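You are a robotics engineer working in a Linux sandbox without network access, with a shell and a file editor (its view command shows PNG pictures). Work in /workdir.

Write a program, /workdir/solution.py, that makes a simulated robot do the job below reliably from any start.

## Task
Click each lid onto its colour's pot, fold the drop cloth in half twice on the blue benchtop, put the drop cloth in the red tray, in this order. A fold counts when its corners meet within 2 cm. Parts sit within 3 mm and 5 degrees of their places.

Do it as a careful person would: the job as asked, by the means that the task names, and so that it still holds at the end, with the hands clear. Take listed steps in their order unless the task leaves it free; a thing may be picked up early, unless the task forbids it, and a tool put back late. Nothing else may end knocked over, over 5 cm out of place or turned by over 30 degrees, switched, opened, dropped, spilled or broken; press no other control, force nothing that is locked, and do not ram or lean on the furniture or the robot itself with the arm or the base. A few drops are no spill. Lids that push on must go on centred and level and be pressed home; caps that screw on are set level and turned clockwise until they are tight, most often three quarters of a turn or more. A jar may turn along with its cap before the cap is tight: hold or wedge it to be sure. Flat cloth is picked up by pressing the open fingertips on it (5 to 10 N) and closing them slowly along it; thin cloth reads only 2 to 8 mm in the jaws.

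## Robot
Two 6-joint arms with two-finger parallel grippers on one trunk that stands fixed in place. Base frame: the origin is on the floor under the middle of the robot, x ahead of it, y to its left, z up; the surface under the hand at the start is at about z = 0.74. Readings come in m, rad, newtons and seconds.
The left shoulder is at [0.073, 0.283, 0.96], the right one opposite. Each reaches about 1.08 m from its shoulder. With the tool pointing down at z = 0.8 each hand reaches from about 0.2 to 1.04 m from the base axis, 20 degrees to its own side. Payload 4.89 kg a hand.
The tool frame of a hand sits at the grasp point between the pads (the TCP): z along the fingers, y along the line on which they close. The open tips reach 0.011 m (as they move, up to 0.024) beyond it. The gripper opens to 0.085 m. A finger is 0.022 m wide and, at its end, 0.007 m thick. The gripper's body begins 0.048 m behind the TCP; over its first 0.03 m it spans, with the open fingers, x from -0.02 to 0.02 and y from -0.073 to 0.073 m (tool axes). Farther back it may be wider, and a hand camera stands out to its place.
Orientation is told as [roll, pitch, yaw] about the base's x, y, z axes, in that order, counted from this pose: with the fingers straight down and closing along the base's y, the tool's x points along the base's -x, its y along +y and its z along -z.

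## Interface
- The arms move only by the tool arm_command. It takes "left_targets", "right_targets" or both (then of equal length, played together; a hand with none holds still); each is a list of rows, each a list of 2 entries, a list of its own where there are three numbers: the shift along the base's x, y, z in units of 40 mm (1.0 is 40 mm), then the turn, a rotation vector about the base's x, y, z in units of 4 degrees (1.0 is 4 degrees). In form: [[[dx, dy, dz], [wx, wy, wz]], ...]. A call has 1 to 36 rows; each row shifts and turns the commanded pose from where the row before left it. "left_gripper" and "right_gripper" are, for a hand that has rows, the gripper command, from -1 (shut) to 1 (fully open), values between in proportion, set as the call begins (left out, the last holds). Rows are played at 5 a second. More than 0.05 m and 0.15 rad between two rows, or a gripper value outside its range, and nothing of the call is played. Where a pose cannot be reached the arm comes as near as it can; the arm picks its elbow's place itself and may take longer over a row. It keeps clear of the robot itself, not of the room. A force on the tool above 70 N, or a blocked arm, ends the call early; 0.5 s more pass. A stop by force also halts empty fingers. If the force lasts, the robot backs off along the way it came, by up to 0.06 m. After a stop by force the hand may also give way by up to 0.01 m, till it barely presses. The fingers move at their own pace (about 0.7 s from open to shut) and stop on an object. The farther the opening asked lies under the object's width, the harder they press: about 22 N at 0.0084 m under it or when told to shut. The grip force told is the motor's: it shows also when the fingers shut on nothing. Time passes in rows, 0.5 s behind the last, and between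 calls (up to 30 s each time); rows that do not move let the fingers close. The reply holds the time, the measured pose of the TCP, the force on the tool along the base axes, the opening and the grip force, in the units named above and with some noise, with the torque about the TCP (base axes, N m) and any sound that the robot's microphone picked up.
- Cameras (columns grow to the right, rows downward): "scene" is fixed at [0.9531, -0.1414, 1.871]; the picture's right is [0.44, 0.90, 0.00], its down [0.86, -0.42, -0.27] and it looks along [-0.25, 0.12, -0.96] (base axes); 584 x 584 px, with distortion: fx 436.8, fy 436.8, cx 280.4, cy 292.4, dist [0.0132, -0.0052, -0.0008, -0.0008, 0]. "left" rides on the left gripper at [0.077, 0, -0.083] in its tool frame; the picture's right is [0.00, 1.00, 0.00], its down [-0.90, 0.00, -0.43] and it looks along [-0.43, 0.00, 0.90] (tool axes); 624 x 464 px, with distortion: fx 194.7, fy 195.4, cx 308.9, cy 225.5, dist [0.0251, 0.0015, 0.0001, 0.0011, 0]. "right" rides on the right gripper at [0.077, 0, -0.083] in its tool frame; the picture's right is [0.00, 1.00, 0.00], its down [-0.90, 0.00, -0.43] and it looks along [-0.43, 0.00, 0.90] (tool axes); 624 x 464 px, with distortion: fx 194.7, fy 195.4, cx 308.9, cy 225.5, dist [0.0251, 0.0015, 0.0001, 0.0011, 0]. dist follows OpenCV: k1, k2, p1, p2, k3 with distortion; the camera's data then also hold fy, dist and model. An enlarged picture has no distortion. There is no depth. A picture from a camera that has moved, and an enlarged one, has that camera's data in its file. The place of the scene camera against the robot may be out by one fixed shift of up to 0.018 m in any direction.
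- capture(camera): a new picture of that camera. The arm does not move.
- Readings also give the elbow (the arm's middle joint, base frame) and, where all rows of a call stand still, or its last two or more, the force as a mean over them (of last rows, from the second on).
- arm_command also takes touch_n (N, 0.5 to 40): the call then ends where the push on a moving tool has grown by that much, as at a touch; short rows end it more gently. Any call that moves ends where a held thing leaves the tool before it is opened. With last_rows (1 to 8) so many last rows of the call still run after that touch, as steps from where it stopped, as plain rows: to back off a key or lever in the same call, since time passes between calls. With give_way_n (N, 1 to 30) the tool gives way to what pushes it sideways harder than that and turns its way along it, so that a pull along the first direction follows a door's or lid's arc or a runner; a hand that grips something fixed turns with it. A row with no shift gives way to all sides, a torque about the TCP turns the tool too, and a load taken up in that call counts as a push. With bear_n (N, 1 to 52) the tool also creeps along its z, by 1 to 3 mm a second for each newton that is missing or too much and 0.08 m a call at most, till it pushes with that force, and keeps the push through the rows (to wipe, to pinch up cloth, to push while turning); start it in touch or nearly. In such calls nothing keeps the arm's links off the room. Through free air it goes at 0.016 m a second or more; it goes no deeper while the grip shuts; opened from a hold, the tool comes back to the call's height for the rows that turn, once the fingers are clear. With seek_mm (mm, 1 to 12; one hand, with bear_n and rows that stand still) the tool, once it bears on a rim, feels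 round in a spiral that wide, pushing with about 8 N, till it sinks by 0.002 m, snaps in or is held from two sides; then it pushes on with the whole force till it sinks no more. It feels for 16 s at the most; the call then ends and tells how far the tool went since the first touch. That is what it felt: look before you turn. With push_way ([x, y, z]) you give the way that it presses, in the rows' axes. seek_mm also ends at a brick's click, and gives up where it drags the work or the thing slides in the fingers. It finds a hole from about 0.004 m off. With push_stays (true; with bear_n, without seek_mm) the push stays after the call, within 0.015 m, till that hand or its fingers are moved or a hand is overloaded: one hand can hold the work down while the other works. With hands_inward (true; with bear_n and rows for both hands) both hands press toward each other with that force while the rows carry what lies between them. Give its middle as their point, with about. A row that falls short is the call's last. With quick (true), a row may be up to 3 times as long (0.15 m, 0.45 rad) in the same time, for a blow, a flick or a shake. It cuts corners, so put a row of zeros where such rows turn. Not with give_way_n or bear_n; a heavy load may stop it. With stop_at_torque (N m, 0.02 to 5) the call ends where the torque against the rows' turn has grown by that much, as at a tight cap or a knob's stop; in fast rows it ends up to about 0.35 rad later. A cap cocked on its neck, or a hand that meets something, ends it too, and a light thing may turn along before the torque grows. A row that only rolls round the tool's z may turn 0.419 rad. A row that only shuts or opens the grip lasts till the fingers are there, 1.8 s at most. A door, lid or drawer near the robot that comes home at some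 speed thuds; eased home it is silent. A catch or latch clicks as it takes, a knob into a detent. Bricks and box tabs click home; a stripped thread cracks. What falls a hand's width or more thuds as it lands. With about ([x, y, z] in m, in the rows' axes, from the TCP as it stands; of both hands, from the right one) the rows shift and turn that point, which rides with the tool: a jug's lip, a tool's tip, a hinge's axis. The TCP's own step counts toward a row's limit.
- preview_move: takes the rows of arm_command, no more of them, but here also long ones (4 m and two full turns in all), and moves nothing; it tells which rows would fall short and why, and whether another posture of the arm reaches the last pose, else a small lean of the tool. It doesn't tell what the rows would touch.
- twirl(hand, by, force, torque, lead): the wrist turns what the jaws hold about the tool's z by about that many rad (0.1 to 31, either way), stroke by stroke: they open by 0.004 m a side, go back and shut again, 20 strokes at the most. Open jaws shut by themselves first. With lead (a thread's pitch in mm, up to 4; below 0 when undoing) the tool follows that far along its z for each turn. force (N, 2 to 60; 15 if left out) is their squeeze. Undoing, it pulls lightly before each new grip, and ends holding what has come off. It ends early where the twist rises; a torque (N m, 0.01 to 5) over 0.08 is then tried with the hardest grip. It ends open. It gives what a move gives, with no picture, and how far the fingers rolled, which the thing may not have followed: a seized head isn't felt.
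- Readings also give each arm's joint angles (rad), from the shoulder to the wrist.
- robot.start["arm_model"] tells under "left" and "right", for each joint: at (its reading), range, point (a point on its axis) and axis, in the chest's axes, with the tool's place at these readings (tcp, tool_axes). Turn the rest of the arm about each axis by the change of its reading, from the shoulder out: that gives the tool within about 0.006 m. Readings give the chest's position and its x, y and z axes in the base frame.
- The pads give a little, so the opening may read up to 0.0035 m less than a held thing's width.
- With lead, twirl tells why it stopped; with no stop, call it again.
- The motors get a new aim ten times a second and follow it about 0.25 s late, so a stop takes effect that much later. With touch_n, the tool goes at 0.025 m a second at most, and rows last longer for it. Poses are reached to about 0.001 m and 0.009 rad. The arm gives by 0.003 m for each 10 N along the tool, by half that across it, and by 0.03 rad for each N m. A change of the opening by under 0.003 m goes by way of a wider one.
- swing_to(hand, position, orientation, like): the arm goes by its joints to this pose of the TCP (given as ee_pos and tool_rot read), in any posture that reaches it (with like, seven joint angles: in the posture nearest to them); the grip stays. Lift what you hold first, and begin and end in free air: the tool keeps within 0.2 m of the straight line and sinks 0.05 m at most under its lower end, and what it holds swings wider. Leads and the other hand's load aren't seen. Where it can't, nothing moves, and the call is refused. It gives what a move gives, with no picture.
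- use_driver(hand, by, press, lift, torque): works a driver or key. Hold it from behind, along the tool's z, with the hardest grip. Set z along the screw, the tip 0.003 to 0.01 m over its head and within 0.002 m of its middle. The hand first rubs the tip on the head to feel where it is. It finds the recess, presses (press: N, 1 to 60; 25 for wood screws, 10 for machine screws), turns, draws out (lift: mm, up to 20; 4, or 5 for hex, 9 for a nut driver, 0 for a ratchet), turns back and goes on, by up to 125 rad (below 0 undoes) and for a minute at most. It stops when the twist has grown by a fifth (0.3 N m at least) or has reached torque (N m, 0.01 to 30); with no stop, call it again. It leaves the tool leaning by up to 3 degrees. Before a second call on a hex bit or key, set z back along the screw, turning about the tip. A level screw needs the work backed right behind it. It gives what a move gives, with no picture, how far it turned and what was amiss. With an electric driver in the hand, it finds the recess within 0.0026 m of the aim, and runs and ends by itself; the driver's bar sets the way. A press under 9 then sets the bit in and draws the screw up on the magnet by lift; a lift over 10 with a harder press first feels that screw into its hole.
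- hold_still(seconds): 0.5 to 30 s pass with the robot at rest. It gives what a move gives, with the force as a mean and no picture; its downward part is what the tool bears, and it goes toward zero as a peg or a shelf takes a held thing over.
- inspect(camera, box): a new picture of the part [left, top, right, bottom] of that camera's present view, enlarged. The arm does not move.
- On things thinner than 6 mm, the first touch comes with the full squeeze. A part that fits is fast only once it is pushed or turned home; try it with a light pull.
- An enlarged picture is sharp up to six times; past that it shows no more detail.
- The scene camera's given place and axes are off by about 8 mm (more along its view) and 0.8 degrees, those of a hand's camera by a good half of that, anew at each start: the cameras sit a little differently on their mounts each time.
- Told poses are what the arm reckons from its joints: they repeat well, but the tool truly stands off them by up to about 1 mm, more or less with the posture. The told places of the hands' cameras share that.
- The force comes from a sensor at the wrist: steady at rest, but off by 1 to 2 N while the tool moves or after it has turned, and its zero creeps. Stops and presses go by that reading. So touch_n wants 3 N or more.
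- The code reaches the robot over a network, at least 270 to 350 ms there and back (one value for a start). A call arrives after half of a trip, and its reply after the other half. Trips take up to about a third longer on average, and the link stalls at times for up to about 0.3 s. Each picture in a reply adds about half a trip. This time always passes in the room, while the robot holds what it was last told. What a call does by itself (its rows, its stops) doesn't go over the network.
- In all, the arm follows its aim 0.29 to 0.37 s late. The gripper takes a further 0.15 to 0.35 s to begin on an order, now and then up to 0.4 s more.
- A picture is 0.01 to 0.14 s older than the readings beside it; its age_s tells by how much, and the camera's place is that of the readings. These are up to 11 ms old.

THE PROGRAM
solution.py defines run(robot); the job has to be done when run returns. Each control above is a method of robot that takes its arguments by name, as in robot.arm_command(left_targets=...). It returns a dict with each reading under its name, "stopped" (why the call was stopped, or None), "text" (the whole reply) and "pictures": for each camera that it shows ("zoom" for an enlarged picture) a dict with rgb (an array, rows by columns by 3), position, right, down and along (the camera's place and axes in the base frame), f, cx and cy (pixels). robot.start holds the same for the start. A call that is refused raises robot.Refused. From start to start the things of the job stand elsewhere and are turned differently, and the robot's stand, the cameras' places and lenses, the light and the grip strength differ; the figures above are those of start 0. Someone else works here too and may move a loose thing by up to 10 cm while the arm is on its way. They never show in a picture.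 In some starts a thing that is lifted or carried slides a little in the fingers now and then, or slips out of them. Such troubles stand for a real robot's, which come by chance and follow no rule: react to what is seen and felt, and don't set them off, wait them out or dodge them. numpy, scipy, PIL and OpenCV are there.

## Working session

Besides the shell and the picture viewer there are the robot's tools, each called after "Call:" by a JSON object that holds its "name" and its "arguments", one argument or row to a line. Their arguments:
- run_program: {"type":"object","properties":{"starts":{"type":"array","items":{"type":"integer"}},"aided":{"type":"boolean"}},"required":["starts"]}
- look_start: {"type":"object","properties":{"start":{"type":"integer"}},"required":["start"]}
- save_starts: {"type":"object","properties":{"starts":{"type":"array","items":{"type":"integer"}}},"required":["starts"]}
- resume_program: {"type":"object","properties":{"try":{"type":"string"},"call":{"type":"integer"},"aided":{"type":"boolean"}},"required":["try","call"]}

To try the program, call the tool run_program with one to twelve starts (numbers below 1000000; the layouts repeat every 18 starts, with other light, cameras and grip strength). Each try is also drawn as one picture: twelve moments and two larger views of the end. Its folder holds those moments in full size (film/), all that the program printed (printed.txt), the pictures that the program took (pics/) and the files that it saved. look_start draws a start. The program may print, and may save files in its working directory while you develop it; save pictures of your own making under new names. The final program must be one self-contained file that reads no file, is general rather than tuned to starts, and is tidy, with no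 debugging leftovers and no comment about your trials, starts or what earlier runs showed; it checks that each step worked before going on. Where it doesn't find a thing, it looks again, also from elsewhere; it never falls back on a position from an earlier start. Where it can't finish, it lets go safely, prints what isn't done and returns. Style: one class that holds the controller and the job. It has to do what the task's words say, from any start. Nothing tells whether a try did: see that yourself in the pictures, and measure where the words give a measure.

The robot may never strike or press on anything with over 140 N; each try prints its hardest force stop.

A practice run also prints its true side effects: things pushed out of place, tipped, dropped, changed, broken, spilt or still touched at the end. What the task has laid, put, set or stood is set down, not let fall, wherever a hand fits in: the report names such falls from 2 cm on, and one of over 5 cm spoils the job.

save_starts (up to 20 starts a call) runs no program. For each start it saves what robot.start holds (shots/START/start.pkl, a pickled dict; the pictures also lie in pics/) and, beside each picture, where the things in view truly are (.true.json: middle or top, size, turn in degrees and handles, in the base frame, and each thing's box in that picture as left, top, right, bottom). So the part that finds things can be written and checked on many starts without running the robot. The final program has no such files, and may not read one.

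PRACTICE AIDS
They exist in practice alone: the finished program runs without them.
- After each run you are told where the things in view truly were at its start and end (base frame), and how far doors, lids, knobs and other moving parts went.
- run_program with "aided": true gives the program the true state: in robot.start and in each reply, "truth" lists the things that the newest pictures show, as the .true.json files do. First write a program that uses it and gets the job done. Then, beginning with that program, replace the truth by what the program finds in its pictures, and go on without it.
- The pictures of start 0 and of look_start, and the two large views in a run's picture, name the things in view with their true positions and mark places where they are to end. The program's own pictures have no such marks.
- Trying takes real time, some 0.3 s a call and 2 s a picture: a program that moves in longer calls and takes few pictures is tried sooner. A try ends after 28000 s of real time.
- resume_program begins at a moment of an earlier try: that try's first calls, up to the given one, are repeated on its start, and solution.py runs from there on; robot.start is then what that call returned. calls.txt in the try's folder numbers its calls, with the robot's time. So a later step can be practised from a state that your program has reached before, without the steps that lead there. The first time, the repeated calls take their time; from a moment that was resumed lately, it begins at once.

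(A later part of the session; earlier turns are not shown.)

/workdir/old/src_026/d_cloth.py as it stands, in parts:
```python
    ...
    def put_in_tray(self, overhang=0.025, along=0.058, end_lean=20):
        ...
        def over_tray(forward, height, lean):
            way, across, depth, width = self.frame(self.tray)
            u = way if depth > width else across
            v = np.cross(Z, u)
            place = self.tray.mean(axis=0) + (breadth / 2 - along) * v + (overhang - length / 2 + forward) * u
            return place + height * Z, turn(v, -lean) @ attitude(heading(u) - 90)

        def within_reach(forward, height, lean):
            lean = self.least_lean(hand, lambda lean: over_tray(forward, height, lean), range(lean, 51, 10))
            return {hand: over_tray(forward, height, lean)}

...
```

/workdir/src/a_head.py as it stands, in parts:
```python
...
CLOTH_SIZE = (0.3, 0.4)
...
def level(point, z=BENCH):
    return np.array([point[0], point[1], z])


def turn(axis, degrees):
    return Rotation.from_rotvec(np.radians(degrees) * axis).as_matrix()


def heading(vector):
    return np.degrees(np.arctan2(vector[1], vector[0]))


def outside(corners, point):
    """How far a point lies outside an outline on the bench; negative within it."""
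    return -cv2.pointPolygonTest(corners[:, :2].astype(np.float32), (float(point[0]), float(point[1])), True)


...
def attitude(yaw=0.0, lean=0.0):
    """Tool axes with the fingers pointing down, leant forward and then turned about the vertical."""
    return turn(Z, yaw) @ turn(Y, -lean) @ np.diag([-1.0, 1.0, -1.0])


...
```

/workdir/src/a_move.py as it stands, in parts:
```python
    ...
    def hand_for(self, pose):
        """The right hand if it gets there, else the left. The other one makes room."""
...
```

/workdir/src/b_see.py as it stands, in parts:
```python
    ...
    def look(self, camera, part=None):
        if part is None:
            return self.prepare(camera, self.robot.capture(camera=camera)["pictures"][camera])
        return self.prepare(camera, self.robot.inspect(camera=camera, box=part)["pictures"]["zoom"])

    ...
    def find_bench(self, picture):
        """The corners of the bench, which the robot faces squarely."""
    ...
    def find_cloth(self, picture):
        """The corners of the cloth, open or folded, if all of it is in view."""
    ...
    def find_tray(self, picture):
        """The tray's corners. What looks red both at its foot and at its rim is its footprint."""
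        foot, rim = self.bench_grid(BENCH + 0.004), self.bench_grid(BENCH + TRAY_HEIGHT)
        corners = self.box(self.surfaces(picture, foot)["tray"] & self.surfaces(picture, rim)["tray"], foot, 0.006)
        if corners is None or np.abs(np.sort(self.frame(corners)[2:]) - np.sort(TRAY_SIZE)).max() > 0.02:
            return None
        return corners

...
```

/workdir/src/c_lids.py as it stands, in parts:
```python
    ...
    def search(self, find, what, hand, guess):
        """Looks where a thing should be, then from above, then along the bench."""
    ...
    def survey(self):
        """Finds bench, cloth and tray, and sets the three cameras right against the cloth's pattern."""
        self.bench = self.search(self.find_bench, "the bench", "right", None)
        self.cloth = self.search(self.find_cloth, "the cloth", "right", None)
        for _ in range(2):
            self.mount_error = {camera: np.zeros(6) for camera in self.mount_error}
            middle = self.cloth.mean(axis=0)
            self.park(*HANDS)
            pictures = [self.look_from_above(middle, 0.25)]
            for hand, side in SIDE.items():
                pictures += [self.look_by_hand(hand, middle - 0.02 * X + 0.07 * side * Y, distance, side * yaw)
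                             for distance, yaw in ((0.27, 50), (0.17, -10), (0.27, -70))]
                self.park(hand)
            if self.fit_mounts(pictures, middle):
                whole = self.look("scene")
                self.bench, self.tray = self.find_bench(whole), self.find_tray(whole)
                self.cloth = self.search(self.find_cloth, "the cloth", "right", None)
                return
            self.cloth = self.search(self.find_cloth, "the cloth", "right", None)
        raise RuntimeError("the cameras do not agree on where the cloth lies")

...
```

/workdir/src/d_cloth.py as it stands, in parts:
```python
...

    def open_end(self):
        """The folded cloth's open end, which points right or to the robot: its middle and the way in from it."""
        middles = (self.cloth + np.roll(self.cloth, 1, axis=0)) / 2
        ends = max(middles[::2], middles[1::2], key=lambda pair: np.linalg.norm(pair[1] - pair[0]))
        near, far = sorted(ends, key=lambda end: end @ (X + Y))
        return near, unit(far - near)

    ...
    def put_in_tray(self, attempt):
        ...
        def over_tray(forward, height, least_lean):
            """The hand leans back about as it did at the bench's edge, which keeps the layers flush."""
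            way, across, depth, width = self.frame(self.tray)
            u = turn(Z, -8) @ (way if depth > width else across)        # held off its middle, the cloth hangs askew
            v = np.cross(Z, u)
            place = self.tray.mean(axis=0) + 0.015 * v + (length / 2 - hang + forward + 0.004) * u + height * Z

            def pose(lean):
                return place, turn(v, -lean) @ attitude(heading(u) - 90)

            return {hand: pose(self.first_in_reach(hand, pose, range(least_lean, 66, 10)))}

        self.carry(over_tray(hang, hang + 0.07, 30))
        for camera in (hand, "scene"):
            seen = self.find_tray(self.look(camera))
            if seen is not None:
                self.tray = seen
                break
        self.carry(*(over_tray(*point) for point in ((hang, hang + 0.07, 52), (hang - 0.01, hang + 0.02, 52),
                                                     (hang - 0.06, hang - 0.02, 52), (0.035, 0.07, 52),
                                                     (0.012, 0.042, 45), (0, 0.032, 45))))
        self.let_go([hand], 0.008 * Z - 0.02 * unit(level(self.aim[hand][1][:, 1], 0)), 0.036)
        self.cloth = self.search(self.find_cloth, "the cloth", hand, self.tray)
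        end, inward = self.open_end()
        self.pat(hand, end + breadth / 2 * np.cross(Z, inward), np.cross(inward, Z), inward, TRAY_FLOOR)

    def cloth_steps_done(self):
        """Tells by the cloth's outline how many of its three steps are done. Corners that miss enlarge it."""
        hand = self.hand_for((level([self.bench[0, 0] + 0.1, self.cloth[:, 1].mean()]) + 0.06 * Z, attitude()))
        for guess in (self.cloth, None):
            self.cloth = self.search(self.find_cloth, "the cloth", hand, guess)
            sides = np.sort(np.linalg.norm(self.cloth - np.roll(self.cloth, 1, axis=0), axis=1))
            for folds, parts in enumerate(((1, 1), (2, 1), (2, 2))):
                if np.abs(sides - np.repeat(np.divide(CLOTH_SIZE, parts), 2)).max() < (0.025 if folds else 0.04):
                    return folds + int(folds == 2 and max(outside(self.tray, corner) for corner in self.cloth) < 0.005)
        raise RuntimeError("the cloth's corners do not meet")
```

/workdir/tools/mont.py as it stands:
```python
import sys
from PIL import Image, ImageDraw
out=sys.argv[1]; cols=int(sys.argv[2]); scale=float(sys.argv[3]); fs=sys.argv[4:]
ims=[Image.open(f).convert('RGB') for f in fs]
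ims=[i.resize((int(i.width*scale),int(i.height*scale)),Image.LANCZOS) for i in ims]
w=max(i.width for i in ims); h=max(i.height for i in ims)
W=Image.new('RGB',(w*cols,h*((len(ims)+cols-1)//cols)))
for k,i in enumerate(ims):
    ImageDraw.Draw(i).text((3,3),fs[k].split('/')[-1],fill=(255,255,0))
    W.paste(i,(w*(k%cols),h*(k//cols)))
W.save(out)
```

Call:
{"name": "run_program", "arguments": {
  "starts": [241,244,237,234,238,250],
  "aided": true
}}

```text
start 241: the program ran to its end; ended at 510 s after 263 calls; force stops 0; side effects: none; picture: runs/038_start241/film.png
truly, at the start (base frame, m): red pot lid middle [0.851, 0.255, 0.746], turned -33.0 degrees; orange pot lid middle [0.722, 0.448, 0.746], turned -126.0 degrees; yellow pot lid middle [0.737, 0.597, 0.746], turned -170.0 degrees; green pot lid middle [0.84, 0.377, 0.746], turned 168.0 degrees; blue pot lid middle [0.778, 0.25, 0.746], turned -9.0 degrees; purple pot lid middle [0.713, 0.27, 0.746], turned 172.0 degrees; pink pot lid middle [0.854, 0.442, 0.746], turned -5.0 degrees; black pot lid middle [0.805, 0.559, 0.746], turned -32.0 degrees; drop cloth middle [0.882, 0.008, 0.741], its own corners [[0.717, 0.194, 0.741], [0.749, -0.202, 0.741], [1.045, -0.174, 0.741], [1.013, 0.212, 0.741]], 100% lying open; blue benchtop top [1.035, 0.05, 0.74], turned 0.0 degrees; cloth tray top [0.92, -0.372, 0.744], turned -107.0 degrees
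truly, at the end (base frame, m): red pot lid middle [0.937, 0.478, 0.774], turned -33.0 degrees; orange pot lid middle [0.937, 0.418, 0.774], turned -126.0 degrees; yellow pot lid middle [0.937, 0.358, 0.774], turned -170.0 degrees; green pot lid middle [0.936, 0.298, 0.774], turned 168.0 degrees; blue pot lid middle [0.997, 0.477, 0.774], turned -9.0 degrees; purple pot lid middle [0.997, 0.417, 0.774], turned 172.0 degrees; pink pot lid middle [0.997, 0.357, 0.774], turned 4.0 degrees; black pot lid middle [0.996, 0.297, 0.774], turned -31.0 degrees; drop cloth middle [0.916, -0.369, 0.753], its own corners [[0.861, -0.269, 0.746], [0.869, -0.273, 0.746], [0.864, -0.273, 0.745], [0.866, -0.271, 0.75]], 24% lying open; blue benchtop top [1.035, 0.05, 0.74], turned 0.0 degrees; cloth tray top [0.92, -0.372, 0.744], turned -107.0 degrees
The lids are on, and the cloth lies folded twice in the tray.

start 244: the program ran to its end; ended at 533 s after 272 calls; force stops 0; side effects: none; picture: runs/038_start244/film.png
truly, at the start (base frame, m): red pot lid middle [0.843, 0.256, 0.746], turned -10.0 degrees; orange pot lid middle [0.772, 0.198, 0.746], turned -2.0 degrees; yellow pot lid middle [0.763, 0.435, 0.746], turned -83.0 degrees; green pot lid middle [0.847, 0.441, 0.746], turned 105.0 degrees; blue pot lid middle [0.959, 0.529, 0.746], turned -135.0 degrees; purple pot lid middle [0.711, 0.19, 0.746], turned -4.0 degrees; pink pot lid middle [0.739, 0.508, 0.746], turned -122.0 degrees; black pot lid middle [0.864, 0.357, 0.746], turned -118.0 degrees; drop cloth middle [0.917, -0.023, 0.741], its own corners [[0.755, 0.166, 0.741], [0.78, -0.23, 0.741], [1.077, -0.208, 0.741], [1.052, 0.179, 0.741]], 100% lying open; blue benchtop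 top [1.035, 0.0, 0.74], turned 0.0 degrees; cloth tray top [0.886, -0.409, 0.744], turned -81.0 degrees
truly, at the end (base frame, m): red pot lid middle [0.935, 0.419, 0.774], turned -9.0 degrees; orange pot lid middle [0.936, 0.359, 0.774], turned 49.0 degrees; yellow pot lid middle [0.937, 0.299, 0.774], turned -81.0 degrees; green pot lid middle [0.938, 0.239, 0.774], turned 105.0 degrees; blue pot lid middle [0.995, 0.421, 0.774], turned -135.0 degrees; purple pot lid middle [0.996, 0.361, 0.774], turned -4.0 degrees; pink pot lid middle [0.997, 0.301, 0.774], turned -121.0 degrees; black pot lid middle [0.998, 0.241, 0.774], turned -118.0 degrees; drop cloth middle [0.886, -0.412, 0.754], its own corners [[0.79, -0.349, 0.749], [0.805, -0.343, 0.745], [0.798, -0.346, 0.745], [0.797, -0.347, 0.752]], 24% lying open; blue benchtop top [1.035, 0.0, 0.74], turned 0.0 degrees; cloth tray top [0.886, -0.409, 0.744], turned -81.0 degrees
The lids are on, and the cloth lies folded twice in the tray.

start 237: the program ran to its end; ended at 479 s after 253 calls; force stops 0; side effects: none; picture: runs/038_start237/film.png
truly, at the start (base frame, m): red pot lid middle [0.689, 0.402, 0.746], turned 82.0 degrees; orange pot lid middle [0.714, 0.278, 0.746], turned -178.0 degrees; yellow pot lid middle [0.73, 0.563, 0.746], turned 91.0 degrees; green pot lid middle [0.81, 0.42, 0.746], turned 16.0 degrees; blue pot lid middle [0.893, 0.595, 0.746], turned 149.0 degrees; purple pot lid middle [0.81, 0.294, 0.746], turned 0.0 degrees; pink pot lid middle [0.78, 0.498, 0.746], turned -158.0 degrees; black pot lid middle [0.658, 0.166, 0.746], turned 108.0 degrees; drop cloth middle [0.863, 0.008, 0.741], its own corners [[0.706, 0.201, 0.741], [0.721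, -0.196, 0.741], [1.018, -0.181, 0.741], [1.003, 0.206, 0.741]], 100% lying open; blue benchtop top [0.985, 0.05, 0.74], turned 0.0 degrees; cloth tray top [0.959, -0.366, 0.744], turned -94.0 degrees; paint pot set middle [0.915, 0.385, 0.758], turned -90.0 degrees
truly, at the end (base frame, m): red pot lid middle [0.887, 0.476, 0.774], turned 83.0 degrees; orange pot lid middle [0.888, 0.416, 0.774], turned -177.0 degrees; yellow pot lid middle [0.888, 0.356, 0.774], turned 91.0 degrees; green pot lid middle [0.888, 0.296, 0.774], turned 16.0 degrees; blue pot lid middle [0.947, 0.476, 0.774], turned 150.0 degrees; purple pot lid middle [0.948, 0.416, 0.774], turned 1.0 degrees; pink pot lid middle [0.948, 0.356, 0.774], turned -157.0 degrees; black pot lid middle [0.948, 0.296, 0.774], turned 107.0 degrees; drop cloth middle [0.948, -0.368, 0.749], its own corners [[0.866, -0.285, 0.751], [0.869, -0.286, 0.746], [0.862, -0.29, 0.746], [0.871, -0.286, 0.752]], 26% lying open; blue benchtop top [0.985, 0.05, 0.74], turned 0.0 degrees; cloth tray top [0.959, -0.366, 0.744], turned -94.0 degrees
The lids are on, and the cloth lies folded twice in the tray.

start 234: the program ran to its end; ended at 438 s after 231 calls; force stops 0; side effects: none; picture: runs/038_start234/film.png
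truly, at the start (base frame, m): red pot lid middle [0.819, 0.471, 0.746], turned -1.0 degrees; orange pot lid middle [0.697, 0.293, 0.746], turned 41.0 degrees; yellow pot lid middle [0.697, 0.366, 0.746], turned -90.0 degrees; green pot lid middle [0.643, 0.457, 0.746], turned 13.0 degrees; blue pot lid middle [0.675, 0.161, 0.746], turned -11.0 degrees; purple pot lid middle [0.75, 0.219, 0.746], turned -176.0 degrees; pink pot lid middle [0.603, 0.186, 0.746], turned -2.0 degrees; black pot lid middle [0.613, 0.299, 0.746], turned 55.0 degrees; drop cloth middle [0.773, -0.071, 0.741], its own corners [[0.633, 0.135, 0.741], [0.614, -0.262, 0.741], [0.911, -0.273, 0.741], [0.93, 0.115, 0.741]], 100% lying open; blue benchtop top [0.935, -0.05, 0.74], turned 0.0 degrees; cloth tray top [0.765, -0.428, 0.744], turned -79.0 degrees; paint pot set middle [0.865, 0.285, 0.758], turned -90.0 degrees
truly, at the end (base frame, m): red pot lid middle [0.834, 0.373, 0.774], turned -1.0 degrees; orange pot lid middle [0.834, 0.313, 0.774], turned 41.0 degrees; yellow pot lid middle [0.834, 0.253, 0.774], turned -90.0 degrees; green pot lid middle [0.834, 0.193, 0.774], turned 13.0 degrees; blue pot lid middle [0.894, 0.373, 0.774], turned 69.0 degrees; purple pot lid middle [0.894, 0.313, 0.774], turned -176.0 degrees; pink pot lid middle [0.894, 0.253, 0.774], turned -2.0 degrees; black pot lid middle [0.894, 0.193, 0.774], turned 54.0 degrees; drop cloth middle [0.761, -0.435, 0.754], its own corners [[0.663, -0.375, 0.749], [0.675, -0.366, 0.746], [0.666, -0.372, 0.745], [0.669, -0.377, 0.751]], 24% lying open; blue benchtop top [0.935, -0.05, 0.74], turned 0.0 degrees; cloth tray top [0.765, -0.428, 0.744], turned -79.0 degrees
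The lids are on, and the cloth lies folded twice in the tray.

start 238: the program ran to its end; ended at 470 s after 244 calls; force stops 0; side effects: none; picture: runs/038_start238/film.png
truly, at the start (base frame, m): red pot lid middle [0.662, -0.08, 0.746], turned 175.0 degrees; orange pot lid middle [0.764, 0.048, 0.746], turned -22.0 degrees; yellow pot lid middle [0.69, 0.306, 0.746], turned -178.0 degrees; green pot lid middle [0.752, 0.407, 0.746], turned 5.0 degrees; blue pot lid middle [0.789, 0.262, 0.746], turned -117.0 degrees; purple pot lid middle [0.78, 0.122, 0.746], turned -44.0 degrees; pink pot lid middle [0.715, 0.149, 0.746], turned -86.0 degrees; black pot lid middle [0.646, 0.145, 0.746], turned 93.0 degrees; drop cloth middle [0.864, -0.172, 0.741], its own corners [[0.701, 0.016, 0.741], [0.728, -0.38, 0.741], [1.025, -0.356, 0.741], [0.998, 0.031, 0.741]], 100% lying open; blue benchtop top [0.985, -0.15, 0.74], turned 0.0 degrees; cloth tray top [0.792, -0.543, 0.744], turned -86.0 degrees; red tray middle [0.792, -0.543, 0.755], turned -86.0 degrees; paint pot set middle [0.915, 0.185, 0.758], turned -90.0 degrees
truly, at the end (base frame, m): red pot lid middle [0.886, 0.278, 0.774], turned 175.0 degrees; orange pot lid middle [0.886, 0.218, 0.774], turned 57.0 degrees; yellow pot lid middle [0.886, 0.158, 0.774], turned -177.0 degrees; green pot lid middle [0.886, 0.098, 0.774], turned 5.0 degrees; blue pot lid middle [0.946, 0.278, 0.774], turned -116.0 degrees; purple pot lid middle [0.946, 0.218, 0.774], turned -44.0 degrees; pink pot lid middle [0.946, 0.158, 0.774], turned -86.0 degrees; black pot lid middle [0.946, 0.098, 0.774], turned 94.0 degrees; drop cloth middle [0.787, -0.545, 0.747], its own corners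 [[0.694, -0.472, 0.749], [0.692, -0.472, 0.747], [0.692, -0.473, 0.745], [0.695, -0.474, 0.751]], 26% lying open; blue benchtop top [0.985, -0.15, 0.74], turned 0.0 degrees; cloth tray top [0.792, -0.543, 0.744], turned -86.0 degrees
The lids are on, and the cloth lies folded twice in the tray.

start 250: the program ran to its end; ended at 429 s after 232 calls; force stops 0; side effects: none; picture: runs/038_start250/film.png
truly, at the start (base frame, m): red pot lid middle [0.755, 0.17, 0.746], turned 15.0 degrees; orange pot lid middle [0.613, 0.212, 0.746], turned -37.0 degrees; yellow pot lid middle [0.673, 0.071, 0.746], turned -12.0 degrees; green pot lid middle [0.853, 0.376, 0.746], turned 32.0 degrees; blue pot lid middle [0.65, 0.139, 0.746], turned -169.0 degrees; purple pot lid middle [0.747, 0.067, 0.746], turned 25.0 degrees; pink pot lid middle [0.677, 0.398, 0.746], turned 114.0 degrees; black pot lid middle [0.771, 0.346, 0.746], turned 65.0 degrees; drop cloth middle [0.784, -0.201, 0.741], its own corners [[0.62, -0.014, 0.741], [0.65, -0.41, 0.741], [0.946, -0.384, 0.741], [0.917, 0.002, 0.741]], 100% lying open; blue benchtop top [0.935, -0.15, 0.74], turned 0.0 degrees; cloth tray top [0.762, -0.546, 0.744], turned -91.0 degrees; red tray middle [0.762, -0.546, 0.755], turned -91.0 degrees; paint pot set middle [0.865, 0.185, 0.758], turned -90.0 degrees
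truly, at the end (base frame, m): red pot lid middle [0.836, 0.27, 0.774], turned 15.0 degrees; orange pot lid middle [0.837, 0.21, 0.774], turned -36.0 degrees; yellow pot lid middle [0.837, 0.15, 0.774], turned -12.0 degrees; green pot lid middle [0.838, 0.09, 0.774], turned 31.0 degrees; blue pot lid middle [0.896, 0.271, 0.774], turned -159.0 degrees; purple pot lid middle [0.897, 0.211, 0.774], turned 26.0 degrees; pink pot lid middle [0.897, 0.151, 0.774], turned 114.0 degrees; black pot lid middle [0.898, 0.091, 0.774], turned 64.0 degrees; drop cloth middle [0.761, -0.549, 0.754], its own corners [[0.677, -0.471, 0.746], [0.686, -0.471, 0.746], [0.682, -0.473, 0.745], [0.682, -0.471, 0.75]], 23% lying open; blue benchtop top [0.935, -0.15, 0.74], turned 0.0 degrees; cloth tray top [0.762, -0.546, 0.744], turned -91.0 degrees; red tray middle [0.762, -0.546, 0.755], turned -91.0 degrees
The lids are on, and the cloth lies folded twice in the tray.
```

```bash
cd /workdir; python3 tools/tr.py 038; ./py tools/mont.py /tmp/m.png 3 0.6 $(for d in runs/038_*; do ls $d/pics/*zoom.png | tail -1; done)
```

```text
038_start234 #0 pinch:2.4/2.4 [L 2,-4,3 R -1,2,3] #1 pinch:5.2 pat [z1 -5,2,1 2,-4,6 4,0,8] #2 [z-1 2,5,3 -4,-2,6 0,-3,9] scoop:4.0 [z264 2,5,0 9,-1,9 16,-3,6] [z9 8,6,3 -3,-2,6 4,-2,10] pat [z5 9,6,1 -3,-3,4 3,-5,6] #3
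038_start237 #0 pinch:2.5/2.5 [L -1,-4,2 R 4,0,4] #1 [L -1,-4,2 R 4,1,4] #1 pinch:4.8 pat [z1 -2,1,1 -1,-2,6 1,2,8] #2 [z-7 -1,1,3 -3,1,5 0,1,11] scoop:3.9 [z254 4,2,3 26,6,17 28,6,15] [z7 9,5,3 7,6,12 12,6,12] pat [z6 7,4,0 4,5,5 9,4,6] #3
038_start238 <7:reach> #0 pinch:2.4/2.4 [L -2,-5,1 R 3,1,4] #1 pinch:5.3 pat [z1 -2,2,1 -1,-2,4 9,-3,5] #2 [z-9 1,2,4 -3,1,6 -2,-2,9] [z-4 1,2,4 -2,1,6 -2,-2,8] scoop:3.8 [z257 10,5,7 27,5,17 28,3,18] [z5 -1,1,2 1,1,4 2,-1,6] pat #3
038_start241 !disc_near !close_pot #0 pinch:2.6/2.6 [L 1,-4,2 R 1,1,3] #1 [L 1,-4,2 R 0,2,3] #1 pinch:5.1 pat [z1 -2,1,1 -4,0,3 -1,3,7] #2 [z-3 1,2,2 -1,4,4 3,3,10] scoop:3.8 [z254 4,3,3 18,8,15 35,0,18] [z5 4,0,2 -3,5,4 1,2,11] pat [z5 5,0,1 -3,4,1 2,2,5] #3
038_start244 #0 pinch:2.0/2.5 [L 1,-4,3 R 2,2,3] #1 [L 1,-5,3 R 1,2,3] #1 pinch:5.3 pat [z1 -3,3,1 3,-9,5 6,-3,9] #2 [z1 3,3,1 -9,-2,4 -4,-4,8] [z1 3,4,1 -9,-2,3 -4,-3,8] scoop:4.0 [z257 0,2,-1 8,1,14 15,1,11] [z11 7,3,-2 -8,-2,5 0,-1,9] pat [z5 7,3,0 -8,-3,4 -1,-1,7] #3
038_start250 #0 pinch:2.5/2.5 [L -2,-5,2 R 4,2,4] #1 pinch:4.8 pat [z1 -2,1,2 -3,0,4 -3,4,8] #2 [z-2 2,2,4 1,3,5 4,3,11] scoop:3.9 [z252 2,4,2 9,9,8 29,6,13] [z5 4,1,0 -2,3,6 2,1,15] pat [z5 4,2,1 -5,2,1 0,2,5] #3
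```

View /tmp/m.png

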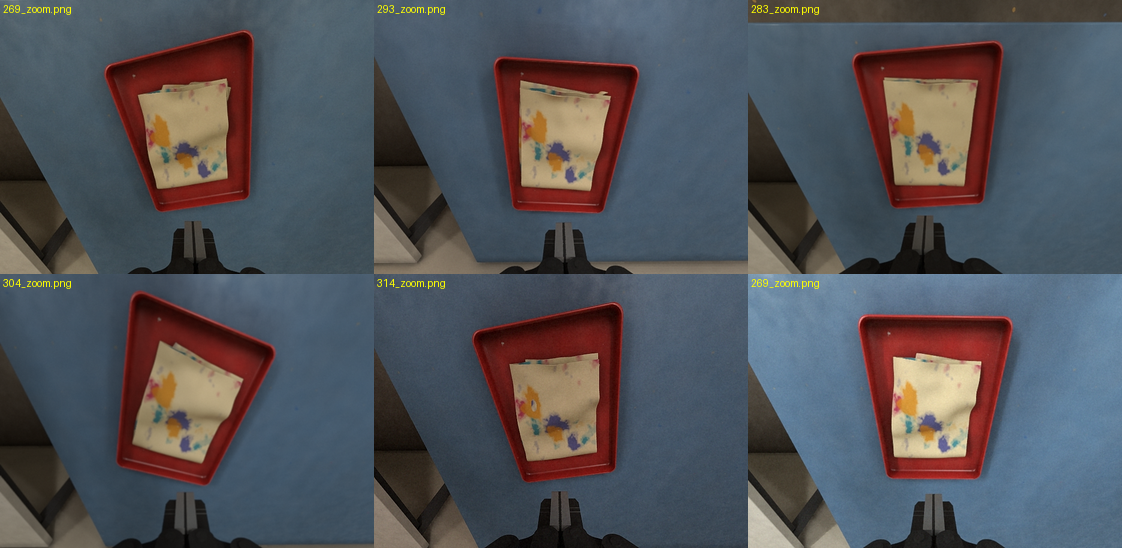

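```bash
cd /workdir && python3 - <<'E'
s=open('src/d_cloth.py').read()
def rep(a,b):
    global s
    assert s.count(a)==1,(s.count(a),a); s=s.replace(a,b)
rep('''            u = turn(Z, -8) @ (way if depth > width else across)        # held off its middle, the cloth hangs askew
            v = np.cross(Z, u)
            place = self.tray.mean(axis=0) + 0.015 * v + (length / 2 - hang + forward + 0.004) * u + height * Z

            def pose(lean):
                return place, turn(v, -lean) @ attitude(heading(u) - 90)
''','''            u = way if depth > width else across
            v, askew = np.cross(Z, u), forward / hang           # held off its middle, the cloth hangs askew
            place = (self.tray.mean(axis=0) + (breadth / 2 - from_corner) * (1 - askew) * v
                     + (length / 2 - hang + forward) * u + height * Z)

            def pose(lean):
                return place, turn(Z, heading(u) - 8 * askew) @ turn(Y, -lean) @ attitude(-90)
''')
rep('''((hang, hang + 0.07, 52), (hang - 0.01, hang + 0.02, 52),
                                                     (hang - 0.06, hang - 0.02, 52), (0.035, 0.07, 52),
                                                     (0.012, 0.042, 45), (0, 0.032, 45))''','''((hang, hang + 0.07, 52), (hang, hang + 0.02, 52),
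                                                     (hang - 0.045, hang - 0.02, 52), (0.035, 0.07, 52),
                                                     (0.01, 0.042, 45), (-0.003, 0.032, 45))''')
a=s.index("    def cloth_steps_done")
s=s[:a]+'''    def cloth_steps_done(self):
        """Tells by the cloth's outline how many of its three steps are done. Corners that miss enlarge it."""
        def find_both(picture):
            self.follow_tray(picture)
            return self.find_cloth(picture)

        hand = self.hand_for((level([self.bench[0, 0] + 0.1, self.cloth[:, 1].mean()]) + 0.06 * Z, attitude()))
        sizes = np.repeat(np.divide(CLOTH_SIZE, [(1, 1), (2, 1), (2, 2)]), 2, axis=1)
        for guess in (self.cloth, None):
            self.cloth = self.search(find_both, "the cloth", hand, guess)
            sides = np.sort(np.linalg.norm(self.cloth - np.roll(self.cloth, 1, axis=0), axis=1))
            misfits = np.abs(sides - sizes).max(axis=1)
            if misfits.min() < 0.025:
                break
        else:
            raise RuntimeError("the cloth's corners do not meet")
        folds = int(np.argmin(misfits))
        if outside(self.tray, self.cloth.mean(axis=0)) > 0.05:
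            return folds
        if folds < 2 or max(outside(self.tray, corner) for corner in self.cloth) > 0.005:
            raise RuntimeError("the cloth lies over the tray's rim")
        return folds + 1

'''
rep('''        for camera in (hand, "scene"):
            seen = self.find_tray(self.look(camera))
            if seen is not None:
                self.tray = seen
                break
''','''        if not self.follow_tray(self.look(hand)):
            self.follow_tray(self.look("scene"))
''')
rep('''    def open_end(self):''','''    def follow_tray(self, picture):
        """Takes the tray's place from a picture, if all of the tray shows in it."""
        seen = self.find_tray(picture)
        if seen is not None:
            self.tray = seen
        return seen is not None

    def open_end(self):''')
open('src/d_cloth.py','w').write(s)
s=open('src/a_head.py').read(); rep("0.0036  ","0.0035  "); open('src/a_head.py','w').write(s)
s=open('src/c_lids.py').read()
rep('''                whole = self.look("scene")
                self.bench, self.tray = self.find_bench(whole), self.find_tray(whole)
''','''                self.bench = self.search(self.find_bench, "the bench", "right", None)
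                self.tray = self.search(self.find_tray, "the tray", "right", None)
''')
open('src/c_lids.py','w').write(s)
E
grep -h "find_tray None" runs/0[23]*/log.txt | wc -l; for d in runs/021_* runs/038_*; do awk '/=> survey/{exit} /find_tray/{print FILENAME, $3}' $d/log.txt; done | grep None
```

```text
8
runs/021_start216/log.txt None
```

```bash
cd /workdir && cat mk && cat tools/dev.py && wc -l src/*.py && cat src/a_head.py src/a_move.py
```

```text
#!/bin/bash
cd /workdir; cat src/[a-z]_*.py "$@" > solution.py; python3 -m py_compile solution.py && wc -l solution.py


# ---------------- development wrapper: logs calls and truth, never feeds the truth to the job
import time, pickle, traceback, os, json
_F=open('log.txt','w'); _T={}; K={}
def _log(*a): print(*a,file=_F,flush=True)
def _s(x):
    if isinstance(x,dict):
        if 'rgb' in x: return '<pic>'
        return {k:_s(v) for k,v in x.items() if k!='hue'}
    if isinstance(x,np.ndarray): return np.round(x[...,:2] if x.ndim==2 else x,4).tolist()
    if isinstance(x,(list,tuple)): return [_s(v) for v in x]
    if isinstance(x,(float,np.floating)): return round(float(x),4)
    if isinstance(x,np.bool_): return bool(x)
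    return x
class _Robot:
    def __init__(s,r): s.r=r; s.start=r.start; s.Refused=r.Refused; s.n=0; s.job=None
    def __getattr__(s,name):
        def call(**k):
            s.n+=1; r=getattr(s.r,name)(**k)
            if name in('capture','inspect'):
                fresh={t['name']:t for t in r.get('truth') or []}; _T.update(fresh)
                extra=''
                if 'drop cloth' in fresh and s.job.pots and all(p['closed'] for p in s.job.pots):
                    c=np.array(fresh['drop cloth']['own_corners']); extra='CLOTH %s top %s'%((1000*(c-[0,0,.74])).round().astype(int).tolist(),fresh['drop cloth']['top_z'])
                _log(s.n,name,k['camera'],extra)
            elif name=='preview_move':
                if 'fall short' in r['text'] or s.n<12: _log(s.n,'preview',r['text'][:110])
            else:
                H=[h for h in HANDS if h+'_targets' in k]
                ex=[l[:150] for l in r['text'].split('\n') if not l.startswith(('left_','right_','chest','clock','left joints','right joints'))]
                _log(s.n,r['clock'],{a:_s(b) for a,b in k.items() if not a.endswith(('targets','gripper','push_way'))} or '',*['%s n%d %s F%s g%.0f op %.4f'%(h[0],len(k[h+'_targets']),r[h+'_ee_pos'],r[h+'_force'],r[h+'_finger_force'],r[h+'_opening']) for h in H],*ex,r['stopped'] if r['stopped'] and not any('stopped' in l for l in ex) else '')
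            return r
        return call
def _wrap(name):
    f=getattr(Job,name,None)
    if f is None: return
    def g(self,*a,**k):
        out=f(self,*a,**k); note=''
        if name=='disc_near' and out is not None:
            if a[3]>0: C=[np.array(t['centre']) for n,t in _T.items() if n.endswith('lid')]
            elif 'paint pot set' in _T: t=_T['paint pot set']; C=[t['centre']+turn(Z,t['yaw']+90)@[dx,dy,0] for dx in(-.03,.03) for dy in(-.09,-.03,.03,.09)]
            else: C=[]
            if C: note='ERR %s'%np.round(1000*min(((out-c)[:2] for c in C),key=np.linalg.norm),1).tolist()
        if name=='find_front' and 'blue benchtop' in _T: note='ERR %.1f'%(1000*(self.bench[0,0]+.35-_T['blue benchtop']['top'][0]))
        if name=='fit_mounts': pickle.dump(self.mount_error,open('mount.pkl','wb'))
        if name in('close_pots','fold_once','fold_again','survey'): pickle.dump({k:getattr(self,k) for k in self.__dict__ if k not in('robot','reply','aim')},open(name+'.pkl','wb')); note='call %d %s'%(self.robot.n,time.strftime('%H:%M:%S'))
        _log('=>',name,len(out) if name=='find_lids_and_pots' else _s(out),note); return out
    setattr(Job,name,g)
for _n in 'fit_mounts survey find_bench find_cloth find_tray find_lids_and_pots disc_near free_yaw close_pot close_pots fold_once fold_again put_in_tray strip_place pinch find_front scoop is_bare lower_edge corner_stays cloth_steps_done pat'.split(): _wrap(_n)
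def run(robot):
    R=_Robot(robot); J=R.job=Job(R); _log('START',time.strftime('%H:%M:%S'))
    try: _main(J)
    except Exception: _log(traceback.format_exc()); print('crashed')
    _log('END',time.strftime('%H:%M:%S'))
def _main(J): J.run()
   72 src/a_head.py
   93 src/a_move.py
  248 src/b_see.py
  151 src/c_lids.py
  282 src/d_cloth.py
   42 src/z_run.py
  888 total
"""Click the lids onto their pots, fold the drop cloth twice and lay it in the red tray."""
import cv2
import numpy as np
from scipy import ndimage
from scipy.optimize import least_squares, linear_sum_assignment
from scipy.spatial.transform import Rotation

X, Y, Z = np.eye(3)
SIDE = {"left": 1, "right": -1}
HANDS = tuple(SIDE)
STEPS = ("click the lids on", "fold the cloth", "fold it a second time", "put it in the tray")

# Sizes of the things and of the hand (m).
BENCH = 0.74
CLOTH_TOP = BENCH + 0.0015
LID_RADIUS, LID_HEIGHT = 0.020, 0.012
PAINT_RADIUS, POT_HEIGHT = 0.0133, 0.0363
SEAT = 0.028                                # a closed lid stands this much higher than a loose one
CLOTH_SIZE = (0.3, 0.4)
FOUR_LAYERS = 0.0035                        # the least that the twice folded cloth reads in the jaws
TRAY_SIZE, TRAY_HEIGHT, TRAY_FLOOR = (0.28, 0.21), 0.03, 0.004
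TIP = 0.0243                                # shut fingertips beyond the TCP
CAMERA = np.array([0.077, 0.0, -0.083])     # hand camera in the tool frame
BENCH_COLOUR = np.array([92, 122, 156])     # in white light

# Parts of a hand camera's picture that are enlarged.
WIDE = [104, 0, 520, 310]
CLOSE = [162, 70, 462, 294]


def unit(vector):
    return vector / np.linalg.norm(vector)


def level(point, z=BENCH):
    return np.array([point[0], point[1], z])


def turn(axis, degrees):
    return Rotation.from_rotvec(np.radians(degrees) * axis).as_matrix()


def heading(vector):
    return np.degrees(np.arctan2(vector[1], vector[0]))


def outside(corners, point):
    """How far a point lies outside an outline on the bench; negative within it."""
    return -cv2.pointPolygonTest(corners[:, :2].astype(np.float32), (float(point[0]), float(point[1])), True)


def alike(hue, other):
    return np.linalg.norm(hue - other) < 0.24


def attitude(yaw=0.0, lean=0.0):
    """Tool axes with the fingers pointing down, leant forward and then turned about the vertical."""
    return turn(Z, yaw) @ turn(Y, -lean) @ np.diag([-1.0, 1.0, -1.0])


class Job:
    """The controller and the job. A pose is (place of the shut fingertips, tool axes)."""

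    def __init__(self, robot):
        self.robot = robot
        self.reply = robot.start
        self.aim = {hand: self.pose(hand) for hand in HANDS}
        self.mount_error = {camera: np.zeros(6) for camera in ("scene",) + HANDS}
        self.bench = self.cloth = self.tray = None      # corners: near right, near left, far left, far right
        self.pots = []
        self.to_do = STEPS

    # ------------------------------------------------------------------ moving

    def pose(self, hand):
        axes = Rotation.from_euler("xyz", self.reply[hand + "_tool_rot"]).as_matrix() @ attitude()
        return np.array(self.reply[hand + "_ee_pos"]) + TIP * axes[:, 2], axes

    def opening(self, hand):
        return self.reply[hand + "_opening"]

    @staticmethod
    def change(start, end):
        """The TCP's shift (m) and turn (rad) from one pose to another."""
        return (end[0] - start[0] - TIP * (end[1][:, 2] - start[1][:, 2]),
                Rotation.from_matrix(end[1] @ start[1].T).as_rotvec())

    def row(self, start, end):
        shift, twist = self.change(start, end)
        return [(shift / 0.04).tolist(), (np.degrees(twist) / 4).tolist()]

    def stands_at(self, hand, pose):
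        shift, twist = self.change(self.pose(hand), pose)
        return np.linalg.norm(shift) < 0.002 and np.linalg.norm(twist) < 0.02

    def play(self, paths, opening=None, **options):
        """Plays an equally long list of poses for each hand. False if the robot cut it short."""
        for first in range(0, max(map(len, paths.values())), 36):
            call = dict(options)
            for hand, path in paths.items():
                poses = [self.aim[hand]] + path[first:first + 36]
                call[hand + "_targets"] = [self.row(*pair) for pair in zip(poses, poses[1:])]
                if opening is not None:
                    call[hand + "_gripper"] = float(opening / 0.0425 - 1)
            self.reply = self.robot.arm_command(**call)
            cut = bool(self.reply["stopped"]) or "out of reach" in self.reply["text"]
            for hand, path in paths.items():
                last = path[first:first + 36][-1]
                self.aim[hand] = last if not cut and self.stands_at(hand, last) else self.pose(hand)
            if cut:
                return False
        return True

    def move(self, *waypoints, opening=None, step=0.04, rest=0, **options):
        """Goes straight from waypoint to waypoint (each a pose by hand), at most a step in each row."""
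        paths = {hand: [self.aim[hand]] for hand in waypoints[0]}
        for waypoint in waypoints:
            changes = {hand: self.change(path[-1], waypoint[hand]) for hand, path in paths.items()}
            rows = 1 + int(max(max(np.linalg.norm(shift) / step, np.linalg.norm(twist) / 0.13)
                               for shift, twist in changes.values()))
            for hand, path in paths.items():
                place, axes = path[-1]
                path += [(place + part * (waypoint[hand][0] - place),
                          Rotation.from_rotvec(part * changes[hand][1]).as_matrix() @ axes)
                         for part in np.arange(1, rows + 1) / rows]
        return self.play({hand: path[1:] + path[-1:] * rest for hand, path in paths.items()}, opening, **options)

    def shifted(self, hands, shift):
        return {hand: (self.aim[hand][0] + shift, self.aim[hand][1]) for hand in hands}

    def travel(self, poses, opening=None):
        """Moves through free air, above everything on the bench, and comes to rest."""
        def raised(some):
            return {hand: (level(some[hand][0], max(some[hand][0][2], BENCH + 0.06)), some[hand][1]) for hand in poses}

        arrived = self.move(raised(self.aim), raised(poses), poses, opening=opening, rest=1)
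        if arrived and not all(self.stands_at(hand, pose) for hand, pose in poses.items()):
            arrived = self.move(poses, rest=1)
        return arrived

    def park(self, *hands):
        """Takes the hands out of the scene camera's view of the bench."""
        poses = {hand: (np.array([0.42, 0.55 * SIDE[hand], 1.0]), attitude()) for hand in hands}
        poses = {hand: pose for hand, pose in poses.items() if not self.stands_at(hand, pose)}
        if poses:
            self.travel(poses)

    def reaches(self, hand, pose):
        """Whether the arm gets there with a little to spare."""
        farther = pose[0] + 0.012 * X, pose[1]
        reply = self.robot.preview_move(**{hand + "_targets": [self.row(self.aim[hand], farther)]})
        return hand + " hand would fall short" not in reply["text"]

    def first_in_reach(self, hand, pose_for, choices):
        """The first of the choices whose pose the arm reaches, else the last."""
        return next((choice for choice in choices[:-1] if self.reaches(hand, pose_for(choice))), choices[-1])

    def hand_for(self, pose):
        """The right hand if it gets there, else the left. The other one makes room."""
        self.park("left")
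        if self.reaches("right", pose):
            return "right"
        self.park("right")
        return "left"
```

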